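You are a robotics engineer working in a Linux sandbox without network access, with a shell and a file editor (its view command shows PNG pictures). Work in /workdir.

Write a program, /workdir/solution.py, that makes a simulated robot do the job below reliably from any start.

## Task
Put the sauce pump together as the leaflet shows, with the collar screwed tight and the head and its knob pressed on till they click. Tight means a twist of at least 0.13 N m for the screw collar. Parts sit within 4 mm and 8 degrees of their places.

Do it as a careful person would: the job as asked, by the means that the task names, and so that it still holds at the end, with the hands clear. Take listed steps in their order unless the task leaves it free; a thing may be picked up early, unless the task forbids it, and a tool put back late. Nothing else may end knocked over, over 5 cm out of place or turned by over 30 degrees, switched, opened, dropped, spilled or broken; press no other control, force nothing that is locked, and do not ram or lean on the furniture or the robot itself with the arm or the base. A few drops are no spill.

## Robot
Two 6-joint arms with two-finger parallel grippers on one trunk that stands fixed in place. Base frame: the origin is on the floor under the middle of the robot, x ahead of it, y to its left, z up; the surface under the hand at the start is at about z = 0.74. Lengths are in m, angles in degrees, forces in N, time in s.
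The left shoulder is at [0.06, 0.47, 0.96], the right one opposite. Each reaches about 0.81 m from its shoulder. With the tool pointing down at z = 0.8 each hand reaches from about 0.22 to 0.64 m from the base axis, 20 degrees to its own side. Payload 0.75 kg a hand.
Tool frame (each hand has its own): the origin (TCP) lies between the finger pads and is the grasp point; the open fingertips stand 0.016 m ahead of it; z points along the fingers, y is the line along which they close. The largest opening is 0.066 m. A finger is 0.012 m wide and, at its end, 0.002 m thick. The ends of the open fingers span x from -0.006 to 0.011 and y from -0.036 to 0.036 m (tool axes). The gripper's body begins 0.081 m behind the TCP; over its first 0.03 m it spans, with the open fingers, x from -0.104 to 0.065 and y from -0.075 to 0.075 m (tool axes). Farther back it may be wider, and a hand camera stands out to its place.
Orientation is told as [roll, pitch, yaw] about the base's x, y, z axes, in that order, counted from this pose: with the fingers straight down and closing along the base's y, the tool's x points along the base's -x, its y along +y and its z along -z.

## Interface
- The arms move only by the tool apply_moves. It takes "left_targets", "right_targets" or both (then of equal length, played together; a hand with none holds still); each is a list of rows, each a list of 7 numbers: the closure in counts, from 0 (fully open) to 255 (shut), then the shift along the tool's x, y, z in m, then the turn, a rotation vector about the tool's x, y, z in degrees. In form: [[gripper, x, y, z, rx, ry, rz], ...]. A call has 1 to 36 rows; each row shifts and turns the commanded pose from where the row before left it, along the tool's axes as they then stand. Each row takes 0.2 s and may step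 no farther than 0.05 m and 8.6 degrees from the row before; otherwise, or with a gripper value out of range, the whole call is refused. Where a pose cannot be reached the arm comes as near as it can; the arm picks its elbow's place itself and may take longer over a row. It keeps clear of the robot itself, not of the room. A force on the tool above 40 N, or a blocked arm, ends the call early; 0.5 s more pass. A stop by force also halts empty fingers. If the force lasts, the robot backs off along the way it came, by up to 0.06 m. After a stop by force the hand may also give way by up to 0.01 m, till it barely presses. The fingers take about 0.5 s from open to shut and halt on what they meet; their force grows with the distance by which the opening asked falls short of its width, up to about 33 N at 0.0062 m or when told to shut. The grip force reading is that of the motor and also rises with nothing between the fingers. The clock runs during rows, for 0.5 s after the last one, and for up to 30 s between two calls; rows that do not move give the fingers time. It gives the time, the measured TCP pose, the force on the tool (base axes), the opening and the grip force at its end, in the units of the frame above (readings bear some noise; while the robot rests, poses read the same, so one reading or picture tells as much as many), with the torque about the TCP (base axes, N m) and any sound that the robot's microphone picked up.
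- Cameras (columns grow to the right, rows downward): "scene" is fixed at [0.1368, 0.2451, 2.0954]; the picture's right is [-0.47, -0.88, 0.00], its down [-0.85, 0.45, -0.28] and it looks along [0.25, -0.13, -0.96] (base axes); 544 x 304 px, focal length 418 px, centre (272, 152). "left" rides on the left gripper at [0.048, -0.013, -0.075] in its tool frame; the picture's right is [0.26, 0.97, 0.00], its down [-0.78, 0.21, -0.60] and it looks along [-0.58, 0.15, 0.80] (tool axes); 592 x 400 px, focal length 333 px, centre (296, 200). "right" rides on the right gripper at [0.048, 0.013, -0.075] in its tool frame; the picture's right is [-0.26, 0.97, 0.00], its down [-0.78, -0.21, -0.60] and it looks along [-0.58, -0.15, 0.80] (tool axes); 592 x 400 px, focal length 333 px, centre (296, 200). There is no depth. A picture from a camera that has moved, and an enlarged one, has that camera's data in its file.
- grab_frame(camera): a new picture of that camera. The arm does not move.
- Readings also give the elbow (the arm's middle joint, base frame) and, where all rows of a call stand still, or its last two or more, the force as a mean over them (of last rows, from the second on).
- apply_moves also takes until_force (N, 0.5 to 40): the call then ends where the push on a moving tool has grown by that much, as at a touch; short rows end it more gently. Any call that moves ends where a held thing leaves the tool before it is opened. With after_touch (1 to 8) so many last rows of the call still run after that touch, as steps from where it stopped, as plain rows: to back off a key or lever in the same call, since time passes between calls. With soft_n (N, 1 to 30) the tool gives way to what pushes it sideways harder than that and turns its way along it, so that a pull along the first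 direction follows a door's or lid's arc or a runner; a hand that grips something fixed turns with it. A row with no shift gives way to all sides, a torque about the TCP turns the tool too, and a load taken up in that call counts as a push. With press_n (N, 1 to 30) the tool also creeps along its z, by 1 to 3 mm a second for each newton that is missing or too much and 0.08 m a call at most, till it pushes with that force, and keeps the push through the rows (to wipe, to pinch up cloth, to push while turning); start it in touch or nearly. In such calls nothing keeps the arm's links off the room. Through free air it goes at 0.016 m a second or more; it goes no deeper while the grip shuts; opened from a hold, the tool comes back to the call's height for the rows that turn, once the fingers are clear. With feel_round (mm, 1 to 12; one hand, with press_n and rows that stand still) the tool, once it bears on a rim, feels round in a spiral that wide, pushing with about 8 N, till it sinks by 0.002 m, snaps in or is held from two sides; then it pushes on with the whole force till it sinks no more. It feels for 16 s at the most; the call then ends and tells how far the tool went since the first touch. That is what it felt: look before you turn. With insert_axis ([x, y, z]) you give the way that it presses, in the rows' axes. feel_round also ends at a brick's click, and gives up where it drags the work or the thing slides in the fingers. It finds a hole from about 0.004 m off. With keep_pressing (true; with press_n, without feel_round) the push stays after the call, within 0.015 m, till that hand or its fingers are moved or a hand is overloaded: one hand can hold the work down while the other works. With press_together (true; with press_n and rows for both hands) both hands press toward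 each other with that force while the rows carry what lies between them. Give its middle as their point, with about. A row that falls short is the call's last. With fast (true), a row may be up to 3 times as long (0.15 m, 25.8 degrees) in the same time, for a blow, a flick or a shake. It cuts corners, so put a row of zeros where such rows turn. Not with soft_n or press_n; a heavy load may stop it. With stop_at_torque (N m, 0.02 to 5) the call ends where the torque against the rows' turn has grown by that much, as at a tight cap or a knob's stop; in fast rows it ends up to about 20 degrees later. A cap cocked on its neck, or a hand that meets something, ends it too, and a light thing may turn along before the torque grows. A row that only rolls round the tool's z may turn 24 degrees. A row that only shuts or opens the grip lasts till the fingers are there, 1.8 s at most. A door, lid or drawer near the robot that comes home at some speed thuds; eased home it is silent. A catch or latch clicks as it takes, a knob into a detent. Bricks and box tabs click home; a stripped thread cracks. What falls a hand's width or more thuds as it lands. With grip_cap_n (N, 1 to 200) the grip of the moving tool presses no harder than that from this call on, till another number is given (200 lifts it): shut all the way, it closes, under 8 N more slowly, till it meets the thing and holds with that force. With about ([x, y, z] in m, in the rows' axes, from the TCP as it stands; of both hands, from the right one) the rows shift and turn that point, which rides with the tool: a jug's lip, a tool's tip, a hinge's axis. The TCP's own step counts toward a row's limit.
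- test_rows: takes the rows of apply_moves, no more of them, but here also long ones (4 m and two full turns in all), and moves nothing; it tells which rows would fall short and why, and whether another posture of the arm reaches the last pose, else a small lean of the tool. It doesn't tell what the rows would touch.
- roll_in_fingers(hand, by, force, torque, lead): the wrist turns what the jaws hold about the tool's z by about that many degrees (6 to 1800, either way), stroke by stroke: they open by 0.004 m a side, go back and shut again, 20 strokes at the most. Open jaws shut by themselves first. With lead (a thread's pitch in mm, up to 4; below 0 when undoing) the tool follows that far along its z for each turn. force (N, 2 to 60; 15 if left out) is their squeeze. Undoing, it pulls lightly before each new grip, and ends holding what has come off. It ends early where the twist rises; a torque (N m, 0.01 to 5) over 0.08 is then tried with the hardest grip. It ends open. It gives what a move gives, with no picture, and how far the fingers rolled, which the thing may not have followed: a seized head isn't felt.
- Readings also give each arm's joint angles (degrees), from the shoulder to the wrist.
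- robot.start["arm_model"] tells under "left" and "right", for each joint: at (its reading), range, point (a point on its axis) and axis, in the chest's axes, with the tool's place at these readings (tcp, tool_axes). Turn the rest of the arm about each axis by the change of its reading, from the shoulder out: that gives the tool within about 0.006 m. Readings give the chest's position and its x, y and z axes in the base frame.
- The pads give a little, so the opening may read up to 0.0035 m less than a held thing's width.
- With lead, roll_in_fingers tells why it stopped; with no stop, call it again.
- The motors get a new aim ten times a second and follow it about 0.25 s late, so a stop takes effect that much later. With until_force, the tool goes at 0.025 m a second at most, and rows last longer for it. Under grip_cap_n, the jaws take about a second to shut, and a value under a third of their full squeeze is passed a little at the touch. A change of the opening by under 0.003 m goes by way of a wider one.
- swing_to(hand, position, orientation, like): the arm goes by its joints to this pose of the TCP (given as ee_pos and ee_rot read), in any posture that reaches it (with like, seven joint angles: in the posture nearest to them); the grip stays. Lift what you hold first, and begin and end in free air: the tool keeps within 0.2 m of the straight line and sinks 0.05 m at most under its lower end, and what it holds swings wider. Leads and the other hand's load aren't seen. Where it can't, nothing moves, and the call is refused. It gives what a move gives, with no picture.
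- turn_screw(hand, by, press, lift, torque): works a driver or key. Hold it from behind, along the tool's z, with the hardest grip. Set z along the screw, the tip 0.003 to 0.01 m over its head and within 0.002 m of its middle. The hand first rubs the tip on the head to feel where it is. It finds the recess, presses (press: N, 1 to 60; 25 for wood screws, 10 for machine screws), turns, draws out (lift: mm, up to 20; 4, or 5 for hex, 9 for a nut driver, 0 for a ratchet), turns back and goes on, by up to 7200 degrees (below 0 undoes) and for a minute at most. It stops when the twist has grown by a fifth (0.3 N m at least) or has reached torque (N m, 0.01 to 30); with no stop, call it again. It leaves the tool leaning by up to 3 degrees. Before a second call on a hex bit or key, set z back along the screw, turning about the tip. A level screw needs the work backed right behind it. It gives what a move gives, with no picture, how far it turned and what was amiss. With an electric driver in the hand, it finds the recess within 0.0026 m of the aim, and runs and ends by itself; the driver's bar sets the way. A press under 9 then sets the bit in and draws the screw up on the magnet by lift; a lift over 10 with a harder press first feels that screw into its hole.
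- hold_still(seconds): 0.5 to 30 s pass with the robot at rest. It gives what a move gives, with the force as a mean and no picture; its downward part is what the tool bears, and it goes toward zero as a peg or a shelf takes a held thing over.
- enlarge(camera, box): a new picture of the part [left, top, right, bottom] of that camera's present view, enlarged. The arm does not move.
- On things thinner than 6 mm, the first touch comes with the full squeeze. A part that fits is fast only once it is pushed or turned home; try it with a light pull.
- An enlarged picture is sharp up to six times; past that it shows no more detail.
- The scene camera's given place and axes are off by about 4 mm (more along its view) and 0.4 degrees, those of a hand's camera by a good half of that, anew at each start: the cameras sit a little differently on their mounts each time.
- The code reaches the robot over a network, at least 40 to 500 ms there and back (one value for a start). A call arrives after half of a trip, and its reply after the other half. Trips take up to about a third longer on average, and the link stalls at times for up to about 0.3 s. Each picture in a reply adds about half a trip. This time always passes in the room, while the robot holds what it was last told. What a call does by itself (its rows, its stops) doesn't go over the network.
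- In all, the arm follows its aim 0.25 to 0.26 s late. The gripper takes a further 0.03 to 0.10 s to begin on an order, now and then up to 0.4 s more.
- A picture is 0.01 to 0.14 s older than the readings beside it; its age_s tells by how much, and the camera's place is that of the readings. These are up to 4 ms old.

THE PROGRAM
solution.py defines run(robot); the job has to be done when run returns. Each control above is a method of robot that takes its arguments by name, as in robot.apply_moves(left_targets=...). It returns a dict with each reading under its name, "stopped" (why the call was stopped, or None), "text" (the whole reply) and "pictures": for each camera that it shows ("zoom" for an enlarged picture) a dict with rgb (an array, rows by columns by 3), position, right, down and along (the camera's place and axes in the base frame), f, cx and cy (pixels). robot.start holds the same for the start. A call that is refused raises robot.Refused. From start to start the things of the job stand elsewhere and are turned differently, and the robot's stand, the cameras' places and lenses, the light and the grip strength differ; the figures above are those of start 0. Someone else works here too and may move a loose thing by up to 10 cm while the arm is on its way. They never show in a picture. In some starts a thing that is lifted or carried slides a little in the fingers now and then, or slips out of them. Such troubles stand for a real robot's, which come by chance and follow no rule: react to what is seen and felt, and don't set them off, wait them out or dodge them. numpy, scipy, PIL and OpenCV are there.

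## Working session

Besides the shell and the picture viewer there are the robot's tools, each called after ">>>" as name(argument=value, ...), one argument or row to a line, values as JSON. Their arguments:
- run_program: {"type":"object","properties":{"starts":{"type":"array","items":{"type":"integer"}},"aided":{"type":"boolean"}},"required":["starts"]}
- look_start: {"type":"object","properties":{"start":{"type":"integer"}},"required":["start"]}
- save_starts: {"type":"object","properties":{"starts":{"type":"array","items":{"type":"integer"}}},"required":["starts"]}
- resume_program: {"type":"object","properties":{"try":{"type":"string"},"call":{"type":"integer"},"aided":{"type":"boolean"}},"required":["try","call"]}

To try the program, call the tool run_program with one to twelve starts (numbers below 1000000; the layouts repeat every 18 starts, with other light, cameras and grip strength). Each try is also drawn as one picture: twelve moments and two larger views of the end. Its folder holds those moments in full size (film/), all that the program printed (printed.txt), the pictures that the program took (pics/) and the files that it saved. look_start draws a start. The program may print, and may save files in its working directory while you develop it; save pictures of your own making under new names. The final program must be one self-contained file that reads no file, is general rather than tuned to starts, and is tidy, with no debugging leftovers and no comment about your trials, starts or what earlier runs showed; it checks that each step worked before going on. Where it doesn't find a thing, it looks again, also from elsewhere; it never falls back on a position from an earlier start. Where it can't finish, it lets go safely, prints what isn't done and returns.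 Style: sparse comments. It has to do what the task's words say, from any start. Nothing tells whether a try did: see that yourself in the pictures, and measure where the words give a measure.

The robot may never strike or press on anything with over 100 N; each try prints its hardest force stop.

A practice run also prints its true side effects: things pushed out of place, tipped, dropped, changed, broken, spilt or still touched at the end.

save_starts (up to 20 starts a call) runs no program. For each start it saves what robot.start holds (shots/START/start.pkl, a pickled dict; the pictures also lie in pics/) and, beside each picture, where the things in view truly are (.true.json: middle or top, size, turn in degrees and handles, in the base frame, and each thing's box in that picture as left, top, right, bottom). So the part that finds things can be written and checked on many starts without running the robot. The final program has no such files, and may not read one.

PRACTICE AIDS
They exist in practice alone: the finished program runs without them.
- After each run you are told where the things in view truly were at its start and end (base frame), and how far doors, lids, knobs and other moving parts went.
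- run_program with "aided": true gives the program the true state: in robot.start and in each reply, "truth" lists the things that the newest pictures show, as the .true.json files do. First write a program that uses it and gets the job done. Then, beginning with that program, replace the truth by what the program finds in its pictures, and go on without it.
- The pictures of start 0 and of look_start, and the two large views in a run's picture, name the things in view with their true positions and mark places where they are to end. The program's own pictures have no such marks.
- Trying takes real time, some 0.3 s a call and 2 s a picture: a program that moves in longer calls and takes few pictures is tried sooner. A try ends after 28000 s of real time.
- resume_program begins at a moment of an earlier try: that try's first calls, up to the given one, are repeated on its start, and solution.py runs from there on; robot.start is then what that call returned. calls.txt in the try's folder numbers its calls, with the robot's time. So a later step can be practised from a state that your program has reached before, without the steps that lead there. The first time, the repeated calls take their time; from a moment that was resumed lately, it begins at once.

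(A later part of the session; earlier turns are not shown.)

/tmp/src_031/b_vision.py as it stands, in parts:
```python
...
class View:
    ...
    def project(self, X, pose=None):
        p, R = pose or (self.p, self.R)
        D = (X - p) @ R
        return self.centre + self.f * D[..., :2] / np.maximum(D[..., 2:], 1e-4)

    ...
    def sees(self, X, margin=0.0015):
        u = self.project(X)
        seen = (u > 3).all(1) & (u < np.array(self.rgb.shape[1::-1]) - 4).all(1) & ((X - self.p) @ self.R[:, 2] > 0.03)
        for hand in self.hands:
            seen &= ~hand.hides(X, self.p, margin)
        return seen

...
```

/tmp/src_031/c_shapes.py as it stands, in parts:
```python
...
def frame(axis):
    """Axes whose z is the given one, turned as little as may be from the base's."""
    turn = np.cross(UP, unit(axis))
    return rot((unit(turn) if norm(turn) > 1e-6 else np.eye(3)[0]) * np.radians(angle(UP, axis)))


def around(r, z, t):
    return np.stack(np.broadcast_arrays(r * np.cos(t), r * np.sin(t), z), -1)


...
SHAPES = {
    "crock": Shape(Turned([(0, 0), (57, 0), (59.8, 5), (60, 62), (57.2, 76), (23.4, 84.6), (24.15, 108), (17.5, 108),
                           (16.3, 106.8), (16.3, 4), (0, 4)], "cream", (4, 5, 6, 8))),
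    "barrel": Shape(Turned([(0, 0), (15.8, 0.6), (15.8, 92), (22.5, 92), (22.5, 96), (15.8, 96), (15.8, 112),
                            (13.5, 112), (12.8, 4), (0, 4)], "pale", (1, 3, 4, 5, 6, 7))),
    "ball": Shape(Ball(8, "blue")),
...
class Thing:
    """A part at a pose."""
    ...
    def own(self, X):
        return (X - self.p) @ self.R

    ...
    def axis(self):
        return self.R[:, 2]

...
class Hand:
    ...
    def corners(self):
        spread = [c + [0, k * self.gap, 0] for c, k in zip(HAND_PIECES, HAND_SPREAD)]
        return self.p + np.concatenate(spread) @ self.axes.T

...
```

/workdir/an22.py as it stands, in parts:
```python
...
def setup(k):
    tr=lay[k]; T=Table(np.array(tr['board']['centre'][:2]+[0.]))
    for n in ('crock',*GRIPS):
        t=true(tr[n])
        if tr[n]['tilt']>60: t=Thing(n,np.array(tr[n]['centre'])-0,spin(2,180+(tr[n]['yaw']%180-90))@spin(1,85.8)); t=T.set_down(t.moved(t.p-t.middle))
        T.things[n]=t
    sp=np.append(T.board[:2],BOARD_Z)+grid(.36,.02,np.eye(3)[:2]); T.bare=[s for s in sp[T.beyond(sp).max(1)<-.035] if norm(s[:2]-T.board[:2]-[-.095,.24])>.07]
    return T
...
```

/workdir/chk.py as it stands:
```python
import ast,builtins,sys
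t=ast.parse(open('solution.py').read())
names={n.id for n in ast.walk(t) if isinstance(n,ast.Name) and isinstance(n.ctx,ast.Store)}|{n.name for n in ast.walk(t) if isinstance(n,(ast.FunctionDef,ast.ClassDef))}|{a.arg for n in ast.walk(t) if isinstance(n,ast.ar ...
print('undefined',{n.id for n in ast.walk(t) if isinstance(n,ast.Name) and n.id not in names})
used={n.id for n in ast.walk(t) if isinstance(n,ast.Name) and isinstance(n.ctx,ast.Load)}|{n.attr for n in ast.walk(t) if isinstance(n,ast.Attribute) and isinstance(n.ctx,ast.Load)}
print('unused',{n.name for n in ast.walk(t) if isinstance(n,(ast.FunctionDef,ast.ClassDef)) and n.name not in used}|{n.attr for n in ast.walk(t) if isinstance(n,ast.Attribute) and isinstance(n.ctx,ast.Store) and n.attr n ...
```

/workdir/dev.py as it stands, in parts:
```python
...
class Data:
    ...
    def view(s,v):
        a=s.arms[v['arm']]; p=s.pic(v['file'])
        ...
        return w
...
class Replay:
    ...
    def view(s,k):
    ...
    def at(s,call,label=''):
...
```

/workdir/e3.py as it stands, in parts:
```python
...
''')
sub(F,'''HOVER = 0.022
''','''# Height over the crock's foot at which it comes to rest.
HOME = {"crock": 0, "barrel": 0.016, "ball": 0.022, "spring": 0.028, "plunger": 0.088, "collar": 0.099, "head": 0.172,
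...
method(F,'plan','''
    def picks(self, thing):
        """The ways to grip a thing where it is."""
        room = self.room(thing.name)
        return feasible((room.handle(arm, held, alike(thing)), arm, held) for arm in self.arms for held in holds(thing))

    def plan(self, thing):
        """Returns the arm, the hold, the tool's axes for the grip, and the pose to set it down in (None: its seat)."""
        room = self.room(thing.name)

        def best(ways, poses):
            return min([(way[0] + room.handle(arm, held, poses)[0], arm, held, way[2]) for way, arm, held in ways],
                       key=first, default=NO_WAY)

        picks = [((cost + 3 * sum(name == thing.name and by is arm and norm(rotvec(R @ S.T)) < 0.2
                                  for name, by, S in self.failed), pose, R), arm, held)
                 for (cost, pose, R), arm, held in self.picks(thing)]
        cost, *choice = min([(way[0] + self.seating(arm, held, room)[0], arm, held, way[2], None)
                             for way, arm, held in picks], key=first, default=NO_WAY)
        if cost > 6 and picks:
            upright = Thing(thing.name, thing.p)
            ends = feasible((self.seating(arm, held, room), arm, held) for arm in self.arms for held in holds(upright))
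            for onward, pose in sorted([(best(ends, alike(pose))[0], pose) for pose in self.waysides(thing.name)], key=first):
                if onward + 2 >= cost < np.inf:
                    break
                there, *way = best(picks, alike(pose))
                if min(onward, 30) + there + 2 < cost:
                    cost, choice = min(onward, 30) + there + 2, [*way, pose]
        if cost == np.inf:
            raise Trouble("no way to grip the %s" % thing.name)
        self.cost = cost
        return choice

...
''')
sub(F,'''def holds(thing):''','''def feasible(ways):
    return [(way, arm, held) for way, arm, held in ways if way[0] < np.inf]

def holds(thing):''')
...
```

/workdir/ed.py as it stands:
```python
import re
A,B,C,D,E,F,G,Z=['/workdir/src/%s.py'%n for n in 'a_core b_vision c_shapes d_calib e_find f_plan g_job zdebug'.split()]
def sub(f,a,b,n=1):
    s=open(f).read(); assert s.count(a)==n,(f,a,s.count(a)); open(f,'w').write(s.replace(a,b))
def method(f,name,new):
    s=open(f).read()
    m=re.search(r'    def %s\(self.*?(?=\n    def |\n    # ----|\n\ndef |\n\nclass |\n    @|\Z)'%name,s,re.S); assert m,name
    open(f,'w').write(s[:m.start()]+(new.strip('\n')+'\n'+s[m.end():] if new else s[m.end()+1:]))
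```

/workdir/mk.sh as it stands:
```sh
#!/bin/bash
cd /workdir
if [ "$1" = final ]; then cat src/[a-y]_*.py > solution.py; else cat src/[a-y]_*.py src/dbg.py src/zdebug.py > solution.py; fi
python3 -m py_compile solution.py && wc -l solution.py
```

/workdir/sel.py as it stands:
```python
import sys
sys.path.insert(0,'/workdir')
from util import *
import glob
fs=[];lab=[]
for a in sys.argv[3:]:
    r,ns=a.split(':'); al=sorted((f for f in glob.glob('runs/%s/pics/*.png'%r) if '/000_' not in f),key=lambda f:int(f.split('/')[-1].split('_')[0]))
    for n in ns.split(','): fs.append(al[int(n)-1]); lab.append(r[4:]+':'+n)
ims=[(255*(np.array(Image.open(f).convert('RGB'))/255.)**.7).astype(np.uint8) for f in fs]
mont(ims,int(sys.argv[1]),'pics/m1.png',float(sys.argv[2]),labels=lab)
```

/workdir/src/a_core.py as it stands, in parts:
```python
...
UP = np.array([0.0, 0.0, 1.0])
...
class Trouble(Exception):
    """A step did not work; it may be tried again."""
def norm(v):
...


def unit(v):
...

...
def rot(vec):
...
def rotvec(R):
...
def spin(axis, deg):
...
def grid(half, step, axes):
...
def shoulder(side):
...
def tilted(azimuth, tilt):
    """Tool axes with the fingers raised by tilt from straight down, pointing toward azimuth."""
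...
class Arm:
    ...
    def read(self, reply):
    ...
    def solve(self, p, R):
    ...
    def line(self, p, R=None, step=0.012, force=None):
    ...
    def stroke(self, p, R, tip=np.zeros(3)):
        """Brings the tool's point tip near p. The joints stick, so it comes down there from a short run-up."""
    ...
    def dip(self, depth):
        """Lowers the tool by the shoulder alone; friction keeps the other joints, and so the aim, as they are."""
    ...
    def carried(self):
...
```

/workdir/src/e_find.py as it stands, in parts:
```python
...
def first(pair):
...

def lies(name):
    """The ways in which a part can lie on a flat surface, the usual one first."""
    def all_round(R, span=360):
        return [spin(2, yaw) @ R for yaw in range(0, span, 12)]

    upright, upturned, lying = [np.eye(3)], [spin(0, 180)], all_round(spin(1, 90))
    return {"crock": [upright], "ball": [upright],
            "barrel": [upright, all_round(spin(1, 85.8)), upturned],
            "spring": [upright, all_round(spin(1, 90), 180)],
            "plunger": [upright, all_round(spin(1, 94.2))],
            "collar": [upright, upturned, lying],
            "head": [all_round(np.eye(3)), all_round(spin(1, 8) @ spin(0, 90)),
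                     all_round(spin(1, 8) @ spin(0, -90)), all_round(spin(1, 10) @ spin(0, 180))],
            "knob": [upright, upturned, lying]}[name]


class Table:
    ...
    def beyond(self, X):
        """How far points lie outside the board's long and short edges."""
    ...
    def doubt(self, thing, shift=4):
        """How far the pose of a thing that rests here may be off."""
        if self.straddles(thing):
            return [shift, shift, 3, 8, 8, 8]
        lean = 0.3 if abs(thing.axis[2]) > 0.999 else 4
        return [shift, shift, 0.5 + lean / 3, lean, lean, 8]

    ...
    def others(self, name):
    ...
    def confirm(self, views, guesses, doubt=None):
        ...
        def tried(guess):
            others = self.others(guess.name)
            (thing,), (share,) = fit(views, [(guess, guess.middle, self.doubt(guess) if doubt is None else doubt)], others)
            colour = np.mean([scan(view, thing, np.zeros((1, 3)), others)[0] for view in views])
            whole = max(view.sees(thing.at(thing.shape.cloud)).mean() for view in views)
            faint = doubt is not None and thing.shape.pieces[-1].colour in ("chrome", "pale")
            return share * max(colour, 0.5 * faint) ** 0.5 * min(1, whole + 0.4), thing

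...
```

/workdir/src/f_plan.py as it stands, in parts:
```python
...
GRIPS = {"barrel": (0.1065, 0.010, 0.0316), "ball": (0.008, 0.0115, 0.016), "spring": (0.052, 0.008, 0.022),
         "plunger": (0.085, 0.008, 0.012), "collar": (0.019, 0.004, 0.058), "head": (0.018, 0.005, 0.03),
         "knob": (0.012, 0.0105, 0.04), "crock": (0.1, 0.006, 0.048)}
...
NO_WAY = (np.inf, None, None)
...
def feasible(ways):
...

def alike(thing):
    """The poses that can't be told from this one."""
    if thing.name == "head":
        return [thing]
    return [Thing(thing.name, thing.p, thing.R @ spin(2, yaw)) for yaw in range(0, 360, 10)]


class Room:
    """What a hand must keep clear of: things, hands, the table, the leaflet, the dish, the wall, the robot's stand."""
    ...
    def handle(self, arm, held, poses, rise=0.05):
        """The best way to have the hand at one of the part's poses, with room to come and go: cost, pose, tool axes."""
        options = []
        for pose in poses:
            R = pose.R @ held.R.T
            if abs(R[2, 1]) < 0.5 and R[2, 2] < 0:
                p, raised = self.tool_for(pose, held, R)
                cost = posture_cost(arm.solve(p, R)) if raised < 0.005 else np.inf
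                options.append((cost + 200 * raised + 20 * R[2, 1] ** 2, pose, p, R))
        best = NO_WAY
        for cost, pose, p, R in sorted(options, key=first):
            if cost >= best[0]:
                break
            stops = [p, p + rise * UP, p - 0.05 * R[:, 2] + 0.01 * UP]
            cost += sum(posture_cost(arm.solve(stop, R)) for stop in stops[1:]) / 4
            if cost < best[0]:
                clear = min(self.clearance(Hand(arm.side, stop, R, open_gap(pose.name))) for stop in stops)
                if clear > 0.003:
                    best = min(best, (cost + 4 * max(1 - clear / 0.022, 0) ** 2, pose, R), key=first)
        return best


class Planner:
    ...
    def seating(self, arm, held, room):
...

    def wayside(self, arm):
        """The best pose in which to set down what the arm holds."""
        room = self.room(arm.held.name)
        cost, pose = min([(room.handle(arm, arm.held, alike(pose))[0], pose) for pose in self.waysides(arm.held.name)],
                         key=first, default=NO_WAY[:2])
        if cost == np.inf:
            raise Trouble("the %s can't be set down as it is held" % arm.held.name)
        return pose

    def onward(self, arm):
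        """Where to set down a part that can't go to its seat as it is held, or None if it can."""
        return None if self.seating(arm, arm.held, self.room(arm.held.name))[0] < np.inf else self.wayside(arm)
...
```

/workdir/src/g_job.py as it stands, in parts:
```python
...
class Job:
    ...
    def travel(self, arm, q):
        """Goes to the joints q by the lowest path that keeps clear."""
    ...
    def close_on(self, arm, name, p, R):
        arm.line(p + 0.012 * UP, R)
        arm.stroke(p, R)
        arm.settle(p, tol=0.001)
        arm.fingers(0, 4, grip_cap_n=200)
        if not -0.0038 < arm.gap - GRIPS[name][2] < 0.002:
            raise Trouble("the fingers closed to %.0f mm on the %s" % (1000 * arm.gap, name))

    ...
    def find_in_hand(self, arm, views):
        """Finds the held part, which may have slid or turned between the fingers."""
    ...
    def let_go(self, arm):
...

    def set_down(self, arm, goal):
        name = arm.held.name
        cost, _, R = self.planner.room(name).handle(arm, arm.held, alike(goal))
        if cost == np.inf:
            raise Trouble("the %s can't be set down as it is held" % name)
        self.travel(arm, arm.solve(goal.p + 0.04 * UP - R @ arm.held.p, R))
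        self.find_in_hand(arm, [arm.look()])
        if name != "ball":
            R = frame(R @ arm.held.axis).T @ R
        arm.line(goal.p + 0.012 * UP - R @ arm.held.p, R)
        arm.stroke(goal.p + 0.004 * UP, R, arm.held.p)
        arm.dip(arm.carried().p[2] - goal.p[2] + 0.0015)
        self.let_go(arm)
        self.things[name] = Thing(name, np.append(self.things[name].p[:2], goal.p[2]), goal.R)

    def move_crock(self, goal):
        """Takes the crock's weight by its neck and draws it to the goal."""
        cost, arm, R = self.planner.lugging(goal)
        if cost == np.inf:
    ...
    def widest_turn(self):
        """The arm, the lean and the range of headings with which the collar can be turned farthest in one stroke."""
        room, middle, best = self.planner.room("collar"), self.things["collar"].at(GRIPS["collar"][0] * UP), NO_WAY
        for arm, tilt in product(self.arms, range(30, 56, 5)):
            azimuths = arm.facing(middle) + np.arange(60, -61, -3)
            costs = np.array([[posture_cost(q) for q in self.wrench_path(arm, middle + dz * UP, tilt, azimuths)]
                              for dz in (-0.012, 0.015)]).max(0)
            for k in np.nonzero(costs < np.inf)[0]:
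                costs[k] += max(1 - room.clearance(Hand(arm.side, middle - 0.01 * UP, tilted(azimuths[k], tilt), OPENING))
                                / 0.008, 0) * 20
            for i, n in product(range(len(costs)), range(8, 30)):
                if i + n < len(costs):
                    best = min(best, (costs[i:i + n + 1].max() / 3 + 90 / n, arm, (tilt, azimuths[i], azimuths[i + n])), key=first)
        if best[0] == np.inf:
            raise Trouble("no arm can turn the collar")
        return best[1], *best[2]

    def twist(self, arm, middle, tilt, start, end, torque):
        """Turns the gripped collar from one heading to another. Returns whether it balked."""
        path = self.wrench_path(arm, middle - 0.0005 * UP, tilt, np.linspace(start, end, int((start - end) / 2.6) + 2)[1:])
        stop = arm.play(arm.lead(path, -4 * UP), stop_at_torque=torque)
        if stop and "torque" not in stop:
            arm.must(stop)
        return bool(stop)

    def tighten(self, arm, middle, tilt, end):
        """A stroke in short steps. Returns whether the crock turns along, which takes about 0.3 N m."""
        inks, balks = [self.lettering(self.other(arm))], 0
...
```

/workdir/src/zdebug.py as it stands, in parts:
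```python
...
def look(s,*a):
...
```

View /workdir/runs/036_start22/film.png

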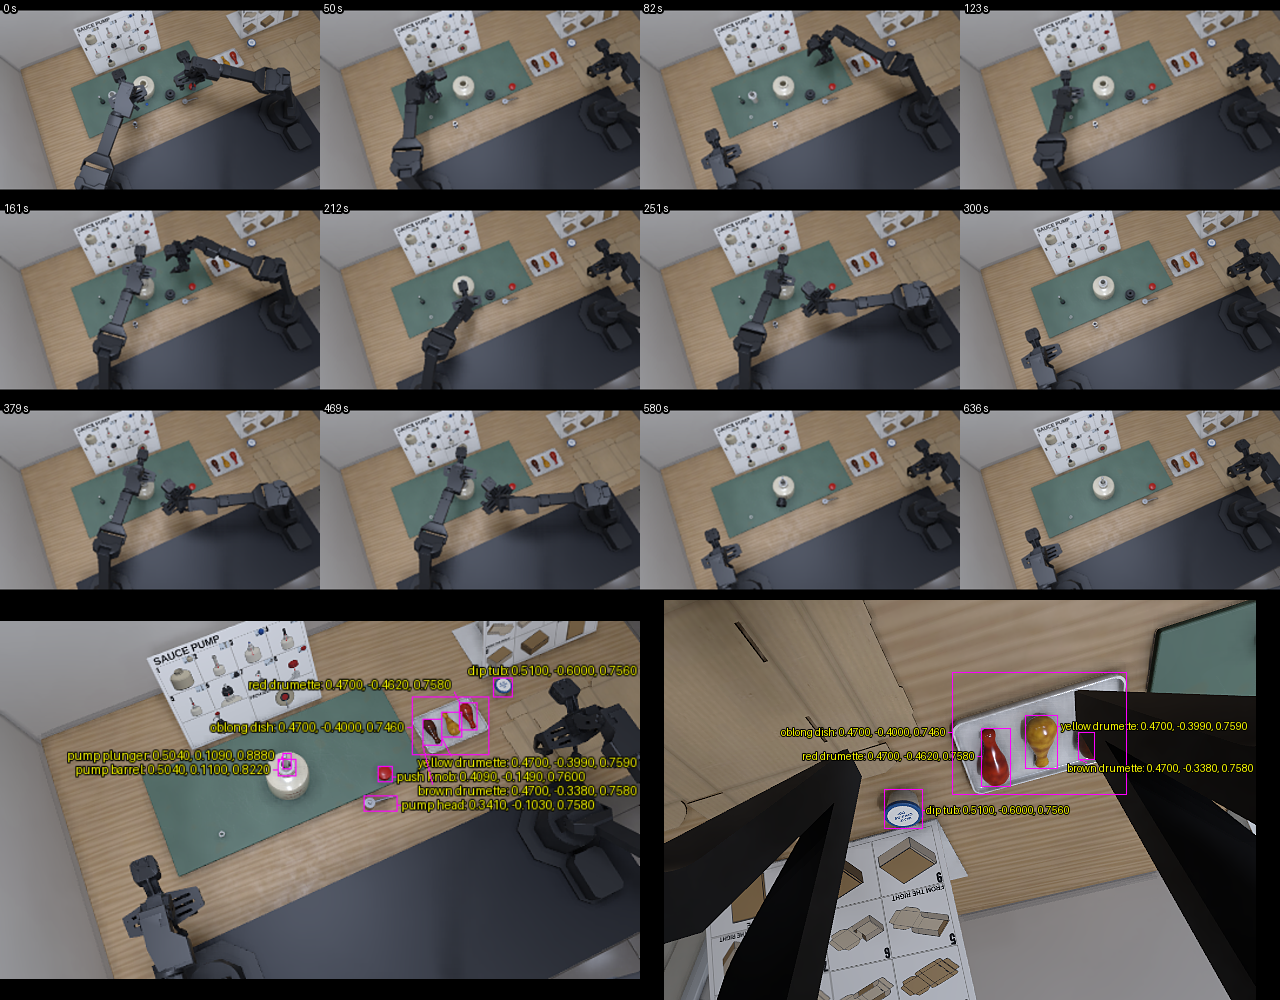

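```bash
cd /workdir; for f in $(grep -l "left the tool" runs/*/dbg.txt); do echo $f; grep -B1 "': 'the held thing left" $f | cut -c1-110; done; grep -A4 -m1 "^trouble" runs/036_start22/dbg.txt | cut -c1-220; sed -n '/^class Thing/,$p' src/c_shapes.py
```

```text
runs/032_start2/dbg.txt
[453 p111]  measure [0.67 0.77 0.72] tip (0.8 0.3 -0.2) mid (0.9 0.7 27.9) t0.9 true (0.6 1.7 28.0) t2
   [455] {'heard': 'thud', 'stopped in row 5 (left hand)': 'the held thing left the tool; the commanded pose i
runs/035_start35/dbg.txt
[41 p22]  sight barrel right 2 0.67 err(-2.2 9.1 0.2) tilt 1/0
   [48] {'stopped in row 7 (right hand)': 'the held thing left the tool; the commanded pose is now the measure
runs/036_start18/dbg.txt
[47 p28]  sight barrel right 2 0.65 err(-1.8 -7.4 -0.2) tilt 1/0
   [55] {'stopped in row 7 (right hand)': 'the held thing left the tool; the commanded pose is now the measure
runs/036_start22/dbg.txt
[108 p42]  sight spring left 2 0.76 err(1.1 -2.8 2.6) tilt 1/0
   [115] {'stopped in row 7 (left hand)': 'the held thing left the tool; the commanded pose is now the measure
--
[205 p70]  grasp collar tilt 27 cost 1.6 gap 55.2 [ 56.  43.  74. -13.  40.  37.]
   [206] {'heard': 'thud', 'stopped in row 11 (left hand)': 'the held thing left the tool; the commanded pose 
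trouble: the left arm stopped: stopped in row 7 (left hand): the held thing left the tool; the commanded pose is now the measured one
[126 p50] survey cro(2.7 -3.3 -0.3) kno(2.9 -3.9 0.1) col(2.4 -3.8 -0.1) plu(2.7 -3.7 -0.1) hea(2.3 -3.2 -0.0) bar(3.1 -2.7 -0.3) spr(2.5 -3.1 0.0)
[128 p51]  sight spring left 1 0.74 err(1.1 -1.6 0.5) tilt 0/0
[130 p52]  sight spring left 2 0.70 err(1.4 -4.2 1.9) tilt 1/0
[136 p52]  grasp spring tilt 19 cost 1.0 gap 21.5 [ 48.   8. 125. -22.  39.  77.]
class Thing:
    """A part at a pose."""

    def __init__(self, name, p, R=np.eye(3)):
        self.name, self.shape = name, SHAPES[name]
        self.p, self.R = np.array(p, float), R

    def at(self, P):
        return self.p + P @ self.R.T

    def own(self, X):
        return (X - self.p) @ self.R

    def moved(self, shift=0, turn=np.eye(3), about=0):
        return Thing(self.name, about + turn @ (self.p - about) + shift, turn @ self.R)

    def turn_from(self, other):
        """The angle between two poses, as far as it shows."""
        return max(angle(self.R[:, k], other.R[:, k]) for k in {"head": (0, 2)}.get(self.name, (2,)))

    @property
    def axis(self):
        return self.R[:, 2]

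    @property
    def middle(self):
        return self.at(self.shape.middle)

    @property
    def top(self):
        return self.at(2 * self.shape.middle)

    def edges(self, eye, step, others=()):
        """Edge points that show from eye, their tangents and their roughness."""
        P, T, N, rough = map(np.concatenate, zip(*[e for p in self.shape.pieces for e in p.edges(self.own(eye), step)]))
        clear = unhidden(self.at(P + 0.0005 * N), eye, [self, *others])
        return self.at(P[clear]), T[clear] @ self.R.T, rough[clear]


def unhidden(X, eye, things):
    clear = np.ones(len(X), bool)
    for thing in things:
        clear[clear] = ~thing.shape.hides(thing.own(X[clear]), thing.own(eye))
    return clear


def box(x, y, z):
    return [(a, b, c) for a in x for b in y for c in z]


FINGER = np.array(box((-4.8, 4.8), (0, 2.2), (16,)) + box((-31,), (7, 20), (-58,)) + box((13,), (0, 18), (-20,))
                  + box((24,), (0, 32), (-42, -66)) + box((-25,), (7, 20), (-70,)))
CAMERA = box((65,), (-24, -2), (-80,)) + box((46, 54), (-24, -2), (-69, -92)) + box((18,), (-17, -9), (-78, -86))
HAND_PIECES = [np.array(corners) / 1000 for corners in (
    FINGER, FINGER * [1, -1, 1], box((-25, 18), (-74, 74), (-70, -97)), box((-32, 28), (-35, 35), (-97, -230)),
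    box((-115, -30), (-25, 25), (-88, -135)), CAMERA)]
HAND_PLANES = np.array([np.resize(np.unique(ConvexHull(c).equations.round(6), axis=0), (16, 4)) for c in HAND_PIECES])
HAND_SPREAD = np.array([0.5, -0.5, 0, 0, 0, 0])


class Hand:
    """The room that a gripper takes up."""

    def __init__(self, side, p, R, gap, pieces=6):
        self.p, self.R, self.gap, self.pieces = p, R, gap, pieces
        self.axes = R * [1, side, 1]

    def corners(self):
        spread = [c + [0, k * self.gap, 0] for c, k in zip(HAND_PIECES, HAND_SPREAD)]
        return self.p + np.concatenate(spread) @ self.axes.T

    def cloud(self):
        pieces = np.split(self.corners(), np.cumsum([len(c) for c in HAND_PIECES])[:-1])
        return np.concatenate([(c + (c[:, None] - c) * s).reshape(-1, 3) for c in pieces for s in (0.15, 0.4)])

    def beyond(self, X):
        planes = HAND_PLANES[:self.pieces]
        offset = planes[..., 3] - planes[..., 1] * HAND_SPREAD[:self.pieces, None] * self.gap
        return ((X - self.p) @ self.axes @ planes[..., :3].reshape(-1, 3).T).reshape(-1, *offset.shape) + offset

    def distance(self, X):
        return self.beyond(X).max(2).min(initial=1.0)

    def hides(self, X, eye, margin):
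        a, b = self.beyond(X) - margin, self.beyond(eye) - margin
        s = a / (a - b + 1e-12)
        return (np.where(b < a, s, 0).max(2) < np.where(b < a, 1, s).min(2).clip(max=1)).any(1)


# ---------------------------------------------------------------- fitting

def match(view, thing, reach, others=(), pose=None):
    """Model edge points with the picture's edges nearest to them: point, pixel, normal, strength."""
    eye = pose[0] if pose else view.p
    scale = view.scale(thing.middle)
    X, T, rough = thing.edges(eye, max(3 / scale, 0.001), others)
    seen = view.sees(X)
    found = [(X[k], *view.edges_near(X[k], T[k], max(reach * scale, 2), period, pose))
             for period in set(rough[seen]) for k in [seen & (rough == period)]]
    return [np.concatenate(column) for column in zip(*found)] if seen.sum() > 5 else None


def fit(views, loose, others=(), reaches=(0.002, 0.0015, 0.001)):
    """Moves things, and the cameras a little, till the models lie on the pictures' edges.

    loose holds (thing, pivot, doubt): how far, in mm and degrees, it may be off along and about the base's axes.
    Returns the things and, for each, the share of its edge that was found."""
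    doubt = np.concatenate([d for _, _, d in loose] + [v.doubt for v in views])
    doubt = doubt * np.tile([0.001] * 3 + [np.pi / 180] * 3, len(doubt) // 6)
    x = np.zeros(len(doubt))

    def placed():
        d = (x * doubt).reshape(-1, 6)
        return ([t.moved(k[:3], rot(k[3:]), pivot) for (t, pivot, _), k in zip(loose, d)],
                [(v.p + k[:3], rot(k[3:]) @ v.R) for v, k in zip(views, d[len(loose):])])

    for reach in reaches:
        things, poses = placed()
        rows, share = [], np.zeros((len(loose), 2))
        for i, thing in enumerate(things):
            pivot = loose[i][1] + (x * doubt)[6 * i:6 * i + 3]
            for j, (view, (eye, R)) in enumerate(zip(views, poses)):
                found = match(view, thing, reach, [*things[:i], *things[i + 1:], *others], (eye, R))
                if found is None:
                    continue
                X, u, n, strength = found
                D, scale = (X - eye) @ R, view.scale(thing.middle)
                noise = np.hypot(0.4, 0.00012 * scale)
                error = ((view.project(X, (eye, R)) - u) * n).sum(1) / noise
                pull = np.c_[n, -(n * D[:, :2]).sum(1) / D[:, 2]] @ R.T * view.f / D[:, 2:] / noise
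                J = np.zeros((len(X), len(x) // 6, 6))
                J[:, i] = np.c_[pull, np.cross(X - pivot, pull)]
                J[:, len(loose) + j] = -np.c_[pull, np.cross(X - eye, pull)]
                rows.append((J.reshape(len(X), -1) * doubt, error, strength * min(1, 30 / len(X)),
                             np.full(len(X), max(reach * scale / noise / 4, 1.2))))
                share[i] += [(strength / (1 + (error / 3) ** 4)).sum(), len(X)]
        if not rows:
            break
        J, error, weight, width = map(np.concatenate, zip(*rows))
        step = np.zeros(len(x))
        for ease in (3, 2, 1.4, 1, 1):
            w = weight / (1 + ((error + J @ step) / (ease * width)) ** 2) ** 2
            step = -np.linalg.solve((J.T * w) @ J + np.eye(len(x)), J.T @ (w * error) + x)
        x = x + step
    return placed()[0], share[:, 0] / np.maximum(share[:, 1], 20)
```

```bash
cd /workdir && grep -A12 "^trouble" runs/032_start2/dbg.txt | tail -16 | cut -c1-150; sed -n '1,/^SHAPES/p' src/c_shapes.py; cat src/dbg.py
```

```text
[1017 p251]  measure [0.7  0.92 0.71] tip (1.5 2.3 32.8) mid (0.9 2.6 60.9) t2.3 true (1.6 2.8 56.0) t177
[1032 p252]   LACK 6
[1034 p254]   in hand [0.64 0.63] (0.2 -0.2 1.3) 1.5
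[1034 p254]  measure [0.6  0.91 0.59] tip (1.3 1.8 8.8) mid (0.2 2.4 36.9) t5.4 true (-0.4 3.8 32.0) t173
[1048 p255]   LACK 7
[1050 p257]   in hand [0.71 0.72] (3.0 -0.0 -0.6) 3.0
[1050 p257]  measure [0.73 0.86 0.59] tip (0.8 3.7 9.1) mid (-1.4 5.2 36.9) t13.8 true (-1.2 5.3 32.0) t165
[1062 p260]   in hand [0.73 0.73] (-0.3 0.0 1.2) 2.0
[1062 p260]  measure [0.72 0.91 0.58] tip (0.8 2.2 7.8) mid (0.2 2.7 35.9) t2.7 true (0.8 2.3 31.0) t175
[1078 p263]   in hand [0.74 0.74] (0.1 0.6 0.5) 3.4
--
trouble: the knob does not go in
not done: the knob does not go in
[1245 p306]   in hand [0.8  0.79] (0.8 -0.3 3.5) 4.4
[1255 p306]  set down knob [0.5378 0.1327 0.75  ]
END calls 1256 pics 306 real 5208 cpu 399


# ---------------------------------------------------------------- shapes

def frame(axis):
    """Axes whose z is the given one, turned as little as may be from the base's."""
    turn = np.cross(UP, unit(axis))
    return rot((unit(turn) if norm(turn) > 1e-6 else np.eye(3)[0]) * np.radians(angle(UP, axis)))


def around(r, z, t):
    return np.stack(np.broadcast_arrays(r * np.cos(t), r * np.sin(t), z), -1)


class Turned:
    """A body of revolution. Its outline is (radius, height) in mm, outward from the bottom, inward at the top."""

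    def __init__(self, outline, colour, rings=(), base=(0, 0, 0), axis=UP, rough=0):
        self.outline = np.array(outline, float) / 1000
        self.colour, self.rings, self.rough = colour, rings, rough / 1000
        self.base, self.R = np.array(base) / 1000, frame(axis)
        self.section = np.zeros((640, 340), np.uint8)
        cv2.fillPoly(self.section, [np.round(self.outline * 5000 + [0, 5]).astype(np.int32)], 1)

    def holds(self, P):
        P = (P - self.base) @ self.R * 5000
        return self.section[np.clip(P[..., 2] + 5.5, 0, 639).astype(int),
                            np.minimum(np.hypot(P[..., 0], P[..., 1]) + 0.5, 339).astype(int)] > 0

    def faces(self):
        for a, b in zip(self.outline, np.roll(self.outline, -1, 0)):
            if a[0] or b[0]:
                yield a, b, unit([b[1] - a[1], a[0] - b[0]])

    def skin(self, step):
        """Points spread over the surface, and their normals."""
        P, N = [], []
        for a, b, n in self.faces():
            rows = max(round(norm(b - a) / step), 1)
            for k in range(rows):
                r, z = a + (b - a) * (k + 0.5) / rows
                count = round(2 * np.pi * r * norm(b - a) / rows / step ** 2)
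                t = (np.arange(count) + 0.38 * k) * 2 * np.pi / max(count, 1)
                P.append(around(r, z, t))
                N.append(around(*n, t))
        return np.concatenate(P) @ self.R.T + self.base, np.concatenate(N) @ self.R.T

    def edges(self, eye, step):
        """Points on the rims and on the sides' outline as seen from eye: tangents, normals, roughness."""
        eye, out = (eye - self.base) @ self.R, []
        for i in self.rings:
            corner = self.outline[i]
            t = np.linspace(0, 2 * np.pi, int(np.clip(2 * np.pi * corner[0] / step, 12, 90)), endpoint=False)
            way = unit(corner - self.outline[i - 1]) + unit(self.outline[(i + 1) % len(self.outline)] - corner)
            out.append((around(*corner, t), around(1, 0, t + np.pi / 2), around(*unit([way[1], -way[0]]), t), 0))
        for a, b, n in self.faces():
            reach = n[0] * norm(eye[:2])
            lean = a @ n - eye[2] * n[1]
            if reach > abs(lean) and norm(b - a) > 0.003:
                count = int(min(norm(b - a) / step + 1, 40))
                r, z = (a + (b - a) * (np.arange(count)[:, None] + 0.5) / count).T
                for sign in (-1, 1):
                    t = np.full(count, np.arctan2(eye[1], eye[0]) + sign * np.arccos(lean / reach))
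                    out.append((around(r, z, t), around(*unit(b - a), t), around(*n, t), self.rough))
        return [(P @ self.R.T + self.base, T @ self.R.T, N @ self.R.T, np.full(len(P), k)) for P, T, N, k in out]


class Ball(Turned):
    def __init__(self, radius, colour):
        t = np.linspace(0, np.pi, 11)
        super().__init__(radius * np.stack([np.sin(t).round(6), 1 - np.cos(t)], 1), colour)
        self.radius = radius / 1000

    def edges(self, eye, step):
        t = np.linspace(0, 2 * np.pi, 32, endpoint=False)
        sight = eye - self.radius * UP
        R, lean = frame(sight), self.radius / norm(sight)
        N = around(np.sqrt(1 - lean ** 2), lean, t) @ R.T
        return [(self.radius * (N + UP), around(1, 0, t + np.pi / 2) @ R.T, N, 0 * t)]


class Shape:
    """A part's pieces, about the z axis with the origin in the middle of its underside."""

    def __init__(self, *pieces):
        self.pieces = pieces
        corners = np.concatenate([around(*p.outline.T[:, :, None], np.arange(24) * np.pi / 12).reshape(-1, 3)
                                  @ p.R.T + p.base for p in pieces])
        self.corners = corners
        self.height = corners[:, 2].max()
        self.middle = UP * self.height / 2
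        self.size = norm(corners - self.middle).max()
        self.cloud = np.concatenate([p.skin(0.003 + self.size / 20)[0] for p in pieces])
        self.skins = [(p.colour, *p.skin(0.002 + self.size / 25)) for p in pieces]

    def holds(self, P):
        return np.any([p.holds(P) for p in self.pieces], 0)

    def hides(self, P, eye):
        d = unit(eye - P)
        mid = ((self.middle - P) * d).sum(1)
        half = self.size ** 2 - norm(P + d * mid[:, None] - self.middle) ** 2
        half = np.sqrt(np.maximum(half, 0))
        near, hidden = (half > 0) & (mid + half > 0), np.zeros(len(P), bool)
        first, last = np.maximum(mid - half, 0)[near, None], (mid + half)[near, None]
        s = first + (last - first) * np.linspace(0.03, 1, 48) ** 1.5
        hidden[near] = self.holds(P[near, None] + d[near, None] * s[..., None]).any(1)
        return hidden


SHAPES = {


import pickle, time as _time, builtins
_out=open('dbg.txt','w')
def print(*a,**k): builtins.print(*a,file=_out,flush=True)
CAP=800
class Logged:
    def __init__(s,robot): s._r=robot; s.start=robot.start; s.Refused=robot.Refused; s.log=[]; s.truth={}; s.pics=0; s.note(robot.start)
    def note(s,r):
        for t in r.get('truth',[]): s.truth[t['name'].split()[-1]]=t
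    def __getattr__(s,n):
        def f(**k):
            if len(s.log)>CAP: raise RuntimeError('CAP')
            try: r=getattr(s._r,n)(**k)
            except s.Refused as e: print('   REFUSED',n,e); raise
            s.log.append((n,k,{a:({c:{x:y for x,y in p.items() if x!='rgb'} for c,p in b.items()} if a=='pictures' else b) for a,b in r.items() if a!='text'}))
            s.note(r); s.pics+=len(r.get('pictures',{}))
            ex={a:b for a,b in r.items() if any(w in a for w in ('heard','reach','stopped ','short'))}
            if ex: print('   [%d]'%len(s.log),str(ex)[:130])
            return r
        return f
    def save(s): pickle.dump(s.log,open('log.pkl','wb'))
    def T(s,n): t=s.truth[n]; return '%s %s yaw %s tilt %s'%(n,t['centre'],t['yaw'],t['tilt'])
np.set_printoptions(precision=4,suppress=True,linewidth=160,)
def mm(v): return '('+' '.join('%.1f'%x for x in np.ravel(v)*1000)+')'
```

```bash
cd /workdir && grep -n "sight knob\|grasp knob" runs/032_start2/dbg.txt | head -8 | cut -c1-150; cat util.py | head -20
```

```text
86:[389 p95]  sight knob left 1 0.85 err(4.4 2.1 -1.4) tilt 0/0
88:[391 p96]  sight knob left 2 0.87 err(4.6 2.6 -2.5) tilt 0/0
89:[406 p96]  grasp knob tilt 34 cost 0.6 gap 35.7 [ 64.  49.  62. -24.  39.  48.]
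104:[467 p119]  sight knob left 1 0.81 err(2.9 1.2 -0.0) tilt 24/155
105:[469 p120]  sight knob left 2 0.78 err(1.5 2.6 -0.4) tilt 23/155
106:[478 p120]  grasp knob tilt 34 cost 1.7 gap 38.4 [  52.   42.   72.   12.   64. -118.]
from PIL import Image, ImageDraw
import numpy as np
def mont(fs,n,out,scale=1.0,labels=None):
    ims=[Image.open(f) if isinstance(f,str) else (Image.fromarray(f) if isinstance(f,np.ndarray) else f) for f in fs]
    if scale!=1: ims=[i.resize((int(i.width*scale),int(i.height*scale)),Image.LANCZOS) for i in ims]
    w=max(i.width for i in ims);h=max(i.height for i in ims)
    M=Image.new('RGB',(w*n,h*((len(ims)+n-1)//n)))
    d=ImageDraw.Draw(M)
    for k,i in enumerate(ims):
        M.paste(i,((k%n)*w,(k//n)*h))
        l = labels[k] if labels else (fs[k].split('/')[-1] if isinstance(fs[k],str) else None)
        if l: d.text(((k%n)*w+3,(k//n)*h+3),str(l),fill=(255,255,0))
    M.save(out)

def scatter(x,y,col,xr,yr,title='',w=440,h=330):
    import cv2
    im=np.full((h,w,3),255,np.uint8)
    X=lambda v:int((v-xr[0])/(xr[1]-xr[0])*w); Y=lambda v:int(h-(v-yr[0])/(yr[1]-yr[0])*h)
    for r,ax in ((xr,0),(yr,1)):
        st=10**np.floor(np.log10((r[1]-r[0])/2))
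```

```bash
cd /workdir && python3 sel.py 2 0.7 032_start2:95,96,119,120
```

```text
(no output)
```

View /workdir/pics/m1.png

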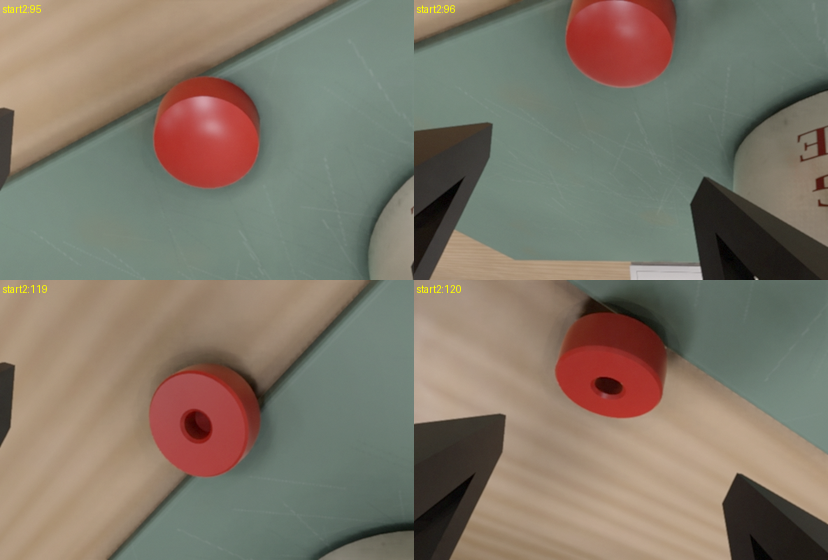

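```bash
cd /workdir && cp -r src src_bak036 && cat > e5.py <<'EOF'
from ed import *
# ---- finding
sub(E,'''def lies(name):''','''def wrong_side(view, knob):
    """Whether the knob shows its dark hole where this pose has the dome, or the other way round."""
    eye = knob.own(view.p)
    level = 0.017 * (eye[2] > 0)
    X = [knob.at(P) for P in (level * UP + grid(0.006, 0.001, np.eye(3)[:2]), around(0.012, level, np.arange(20)))]
    middle, ring = (view.at(view.rgb[..., 0], view.project(points)) for points in X)
    hole = np.percentile(middle, 10) < 0.7 * np.median(ring)
    return abs(unit(eye)[2]) > 0.45 and view.sees(X[0]).all() and hole == (eye[2] > 0)


def lies(name):''')
sub(E,'''            "barrel": [upright, all_round(spin(1, 85.8)), upturned],''','''            "barrel": [upright, all_round(spin(1, 85.8))],''')
sub(E,'''"collar": [upright, upturned, lying],''','''"collar": [upright, upturned, lying, all_round(spin(1, 116.7))],''')
sub(E,"lean = 0.3 if abs(thing.axis[2]) > 0.999 else 4","lean = 0.3 if thing.axis[2] > 0.999 else 4")
sub(E,'''            return share * max(colour''','''            if doubt is None and thing.name == "knob" and wrong_side(views[-1], thing):
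                share *= 0.4
            return share * max(colour''')
# ---- planning
sub(F,'''HOVER = 0.022
''','''# Squat parts right themselves when they are let go at a lean.
SQUAT = ("collar", "head", "knob")
HOVER = 0.022
''')
s=open(F).read(); a=s.index('def holds(thing)'); b=s.index('def alike')
open(F,'w').write(s[:a]+'''def holds(name, upright):
    """Ways to have the part in the fingers, as its pose in the tool's frame."""
    height, ahead, _ = GRIPS[name]
    azimuths = (-48, -32, -16, 0, 16, 32, 48, 156, 168, 180, 192, 204) if name == "head" else (0,)
    tilts = [10, 20, 27, 32, 37, 42, 47, 52, 58, 65]
    if upright:
        ways = product([height], tilts, azimuths, [0])
    else:
        ways = [*product([height], [*tilts, *range(72, 170 if name in SQUAT else 91, 6)], azimuths, (0, 180))]
        if name == "head":
            ways += product([0.007], (82, 90, 98), (-105, -90, -75, 75, 90, 105), (0, 180))
    return [Thing(name, ahead * UP - height * R[2], R.T)
            for height, tilt, azimuth, roll in ways for R in [tilted(azimuth, tilt) @ spin(2, roll)]]


'''+s[b:])
sub(F,"if abs(R[2, 1]) < 0.5 and R[2, 2] < 0:","if abs(R[2, 1]) < 0.5 and R[2, 2] < 0.1:")
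method(F,'waysides','''
    def waysides(self, name, lean=0):
        """Poses with that lean on free patches of the board, the patches that both arms reach well first."""
        points = Room(self.table, self.table.others(name) + self.reserved).points[::3, :2]
        spots = [spot for spot in self.table.bare if norm(points - spot[:2]).min() > 0.055]
        spots.sort(key=lambda spot: max(norm(spot - shoulder(side)) for side in (1, -1)))
        chosen, shape = [], SHAPES[name]
        for spot in spots:
            if all(norm(spot - other) > (0.09 if lean else 0.05) for other in chosen):
                chosen.append(spot)
        turns = [spin(2, yaw) @ spin(0, side) for yaw in range(0, 360 if lean or name == "head" else 1, 30)
                 for side in ({lean, -lean} if name == "head" else {lean})]
        poses = [self.table.set_down(Thing(name, spot - R @ shape.middle, R)) for spot in chosen[:5 if lean else 12] for R in turns]
        return [pose for pose in poses for X in [pose.at(shape.corners[::11])]
                if norm(points[:, None] - X[:, :2]).min() > 0.025 and self.table.beyond(X).max() < 0.005]
''')
method(F,'wayside','''
    def wayside(self, arm):
        """The best pose, as nearly upright as may be, in which to set down what the arm holds."""
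        name, room = arm.held.name, self.room(arm.held.name)
        for lean in (0, 28, 90, 140) if name in SQUAT else (0, 90):
            cost, pose = min([(room.handle(arm, arm.held, alike(pose))[0], pose) for pose in self.waysides(name, lean)],
                             key=first, default=NO_WAY[:2])
            if cost < np.inf:
                return pose
        raise Trouble("the %s can't be set down as it is held" % name)
''')
method(F,'picks','''
    def picks(self, thing):
        """The ways to grip a thing where it is."""
        room = self.room(thing.name)
        return feasible((room.handle(arm, held, alike(thing)), arm, held)
                        for arm in self.arms for held in holds(thing.name, thing.axis[2] > 0.7))

    def stopovers(self, name, lean):
        """Poses to set a part down in, each with the cost of going on from there, the cheapest first."""
        room, stops = self.room(name), []
        ends = feasible((self.seating(arm, held, room), arm, held) for arm in self.arms for held in holds(name, lean < 45))
        for pose in self.waysides(name, lean):
            rests = pose if lean > 45 else Thing(name, pose.p, frame(pose.axis).T @ pose.R)
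            stops.append((min(room.cheapest(ends, alike(rests))[0], 30) + 2 + lean / 10, pose))
        return sorted(stops, key=first)
''')
method(F,'plan','''
    def plan(self, thing):
        """Returns the arm, the hold, the tool's axes for the grip, and the pose to set it down in (None: its seat)."""
        room = self.room(thing.name)
        picks = [((cost + 3 * sum(name == thing.name and by is arm and norm(rotvec(R @ S.T)) < 0.2
                                  for name, by, S in self.failed), pose, R), arm, held)
                 for (cost, pose, R), arm, held in self.picks(thing)]
        cost, *choice = min([(way[0] + self.seating(arm, held, room)[0], arm, held, way[2], None)
                             for way, arm, held in picks], key=first, default=NO_WAY)
        for lean in (0,) if thing.axis[2] > 0.7 else (0, 28, 90) if thing.name in SQUAT else (0, 90):
            for onward, pose in self.stopovers(thing.name, lean) if picks and cost > 6 + lean / 10 else ():
                if onward >= cost:
                    break
                there, *way = room.cheapest(picks, alike(pose))
                if onward + there < cost:
                    cost, choice = onward + there, [*way, pose]
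        if cost == np.inf:
            raise Trouble("no way to grip the %s" % thing.name)
        self.cost = cost
        return choice
''')
sub(F,'''        return best


class Planner''','''        return best

    def cheapest(self, ways, poses):
        """Of these ways to hold a part, the best that also serves at one of the poses: cost, arm, hold, tool axes."""
        best = NO_WAY
        for way, arm, held in ways:
            if way[0] < best[0]:
                best = min(best, (way[0] + self.handle(arm, held, poses)[0], arm, held, way[2]), key=first)
        return best


class Planner''')
sub(F,"return [(way, arm, held) for way, arm, held in ways if way[0] < np.inf]","return sorted((way for way in ways if way[0][0] < np.inf), key=lambda way: way[0][0])")
method(G,'set_down','''
    def set_down(self, arm, goal):
        name = arm.held.name
        cost, goal, R = self.planner.room(name).handle(arm, arm.held, alike(goal))
        if cost == np.inf:
            raise Trouble("the %s can't be set down as it is held" % name)
        self.travel(arm, arm.solve(goal.p + 0.04 * UP - R @ arm.held.p, R))
        self.find_in_hand(arm, [arm.look()])
        if name != "ball":
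            R = rot(np.cross(R @ arm.held.axis, goal.axis)) @ R
        arm.line(goal.p + 0.012 * UP - R @ arm.held.p, R)
        arm.stroke(goal.p + 0.004 * UP, R, arm.held.p)
        arm.dip(arm.carried().p[2] - goal.p[2] + 0.0015)
        self.let_go(arm)
        thing = self.things[name]
        R = frame(goal.axis).T @ goal.R if goal.axis[2] > 0.7 else goal.R
        self.things[name] = self.table.set_down(Thing(name, thing.middle - R @ thing.shape.middle, R))
''')
sub(G,"if not -0.0038 < arm.gap - GRIPS[name][2] < 0.002:","if not -0.0048 < arm.gap - GRIPS[name][2] < 0.002:")
EOF
python3 e5.py && ./mk.sh && python3 chk.py; sed -n 1,40p an22.py
```

```text
2124 solution.py
undefined {'tries'}
unused {'_', '__getattr__'}
exec(open('dev.py').read())
L=pickle.load(open('layouts.pkl','rb'))
D=Data(DIRS[0]); arms=list(D.arms.values())
import re
lay={}
for line in open('layouts.txt'):
    if line[0].isdigit(): cur=lay.setdefault(int(line.split()[0]),{}); continue
    m=re.match(r'\s+(.*?) (\[.*?\]) (\[.*?\]) (\S+) (\S+) ',line); cur[m[1].split()[-1]]=dict(name=m[1],centre=eval(m[2]),size=eval(m[3]),yaw=float(m[4]),tilt=float(m[5]))
def setup(k):
    tr=lay[k]; T=Table(np.array(tr['board']['centre'][:2]+[0.]))
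    for n in ('crock',*GRIPS):
        t=true(tr[n])
        if tr[n]['tilt']>60: t=Thing(n,np.array(tr[n]['centre'])-0,spin(2,180+(tr[n]['yaw']%180-90))@spin(1,85.8)); t=T.set_down(t.moved(t.p-t.middle))
        T.things[n]=t
    sp=np.append(T.board[:2],BOARD_Z)+grid(.36,.02,np.eye(3)[:2]); T.bare=[s for s in sp[T.beyond(sp).max(1)<-.035] if norm(s[:2]-T.board[:2]-[-.095,.24])>.07]
    return T
if __name__=='__main__':
  for k in range(int(sys.argv[1]),18,2):
    T=setup(k); P=Planner(T,arms); s='%2d '%k; t0=time.time()
    for n in GRIPS:
        for _ in range(3):
            try: arm,held,R,goal=P.plan(T.things[n])
            except Trouble as e: s+=' %s NONE'%n; break
            s+=' %s:%s%.0f/%.1f'%(n[:3],arm.name[0].upper(),angle(held.axis,-UP),P.cost)
            if goal is None: break
            s+='>(%.2f %.2f %d)'%(*goal.p[:2],heading(goal.R[:,0])); T.things[n]=goal
        T.stack.append(n); T.things[n]=P.seat(n)
        if n in('ball','spring'): del T.things[n]
    print(s,'%.0fs'%(time.time()-t0),flush=True)
```

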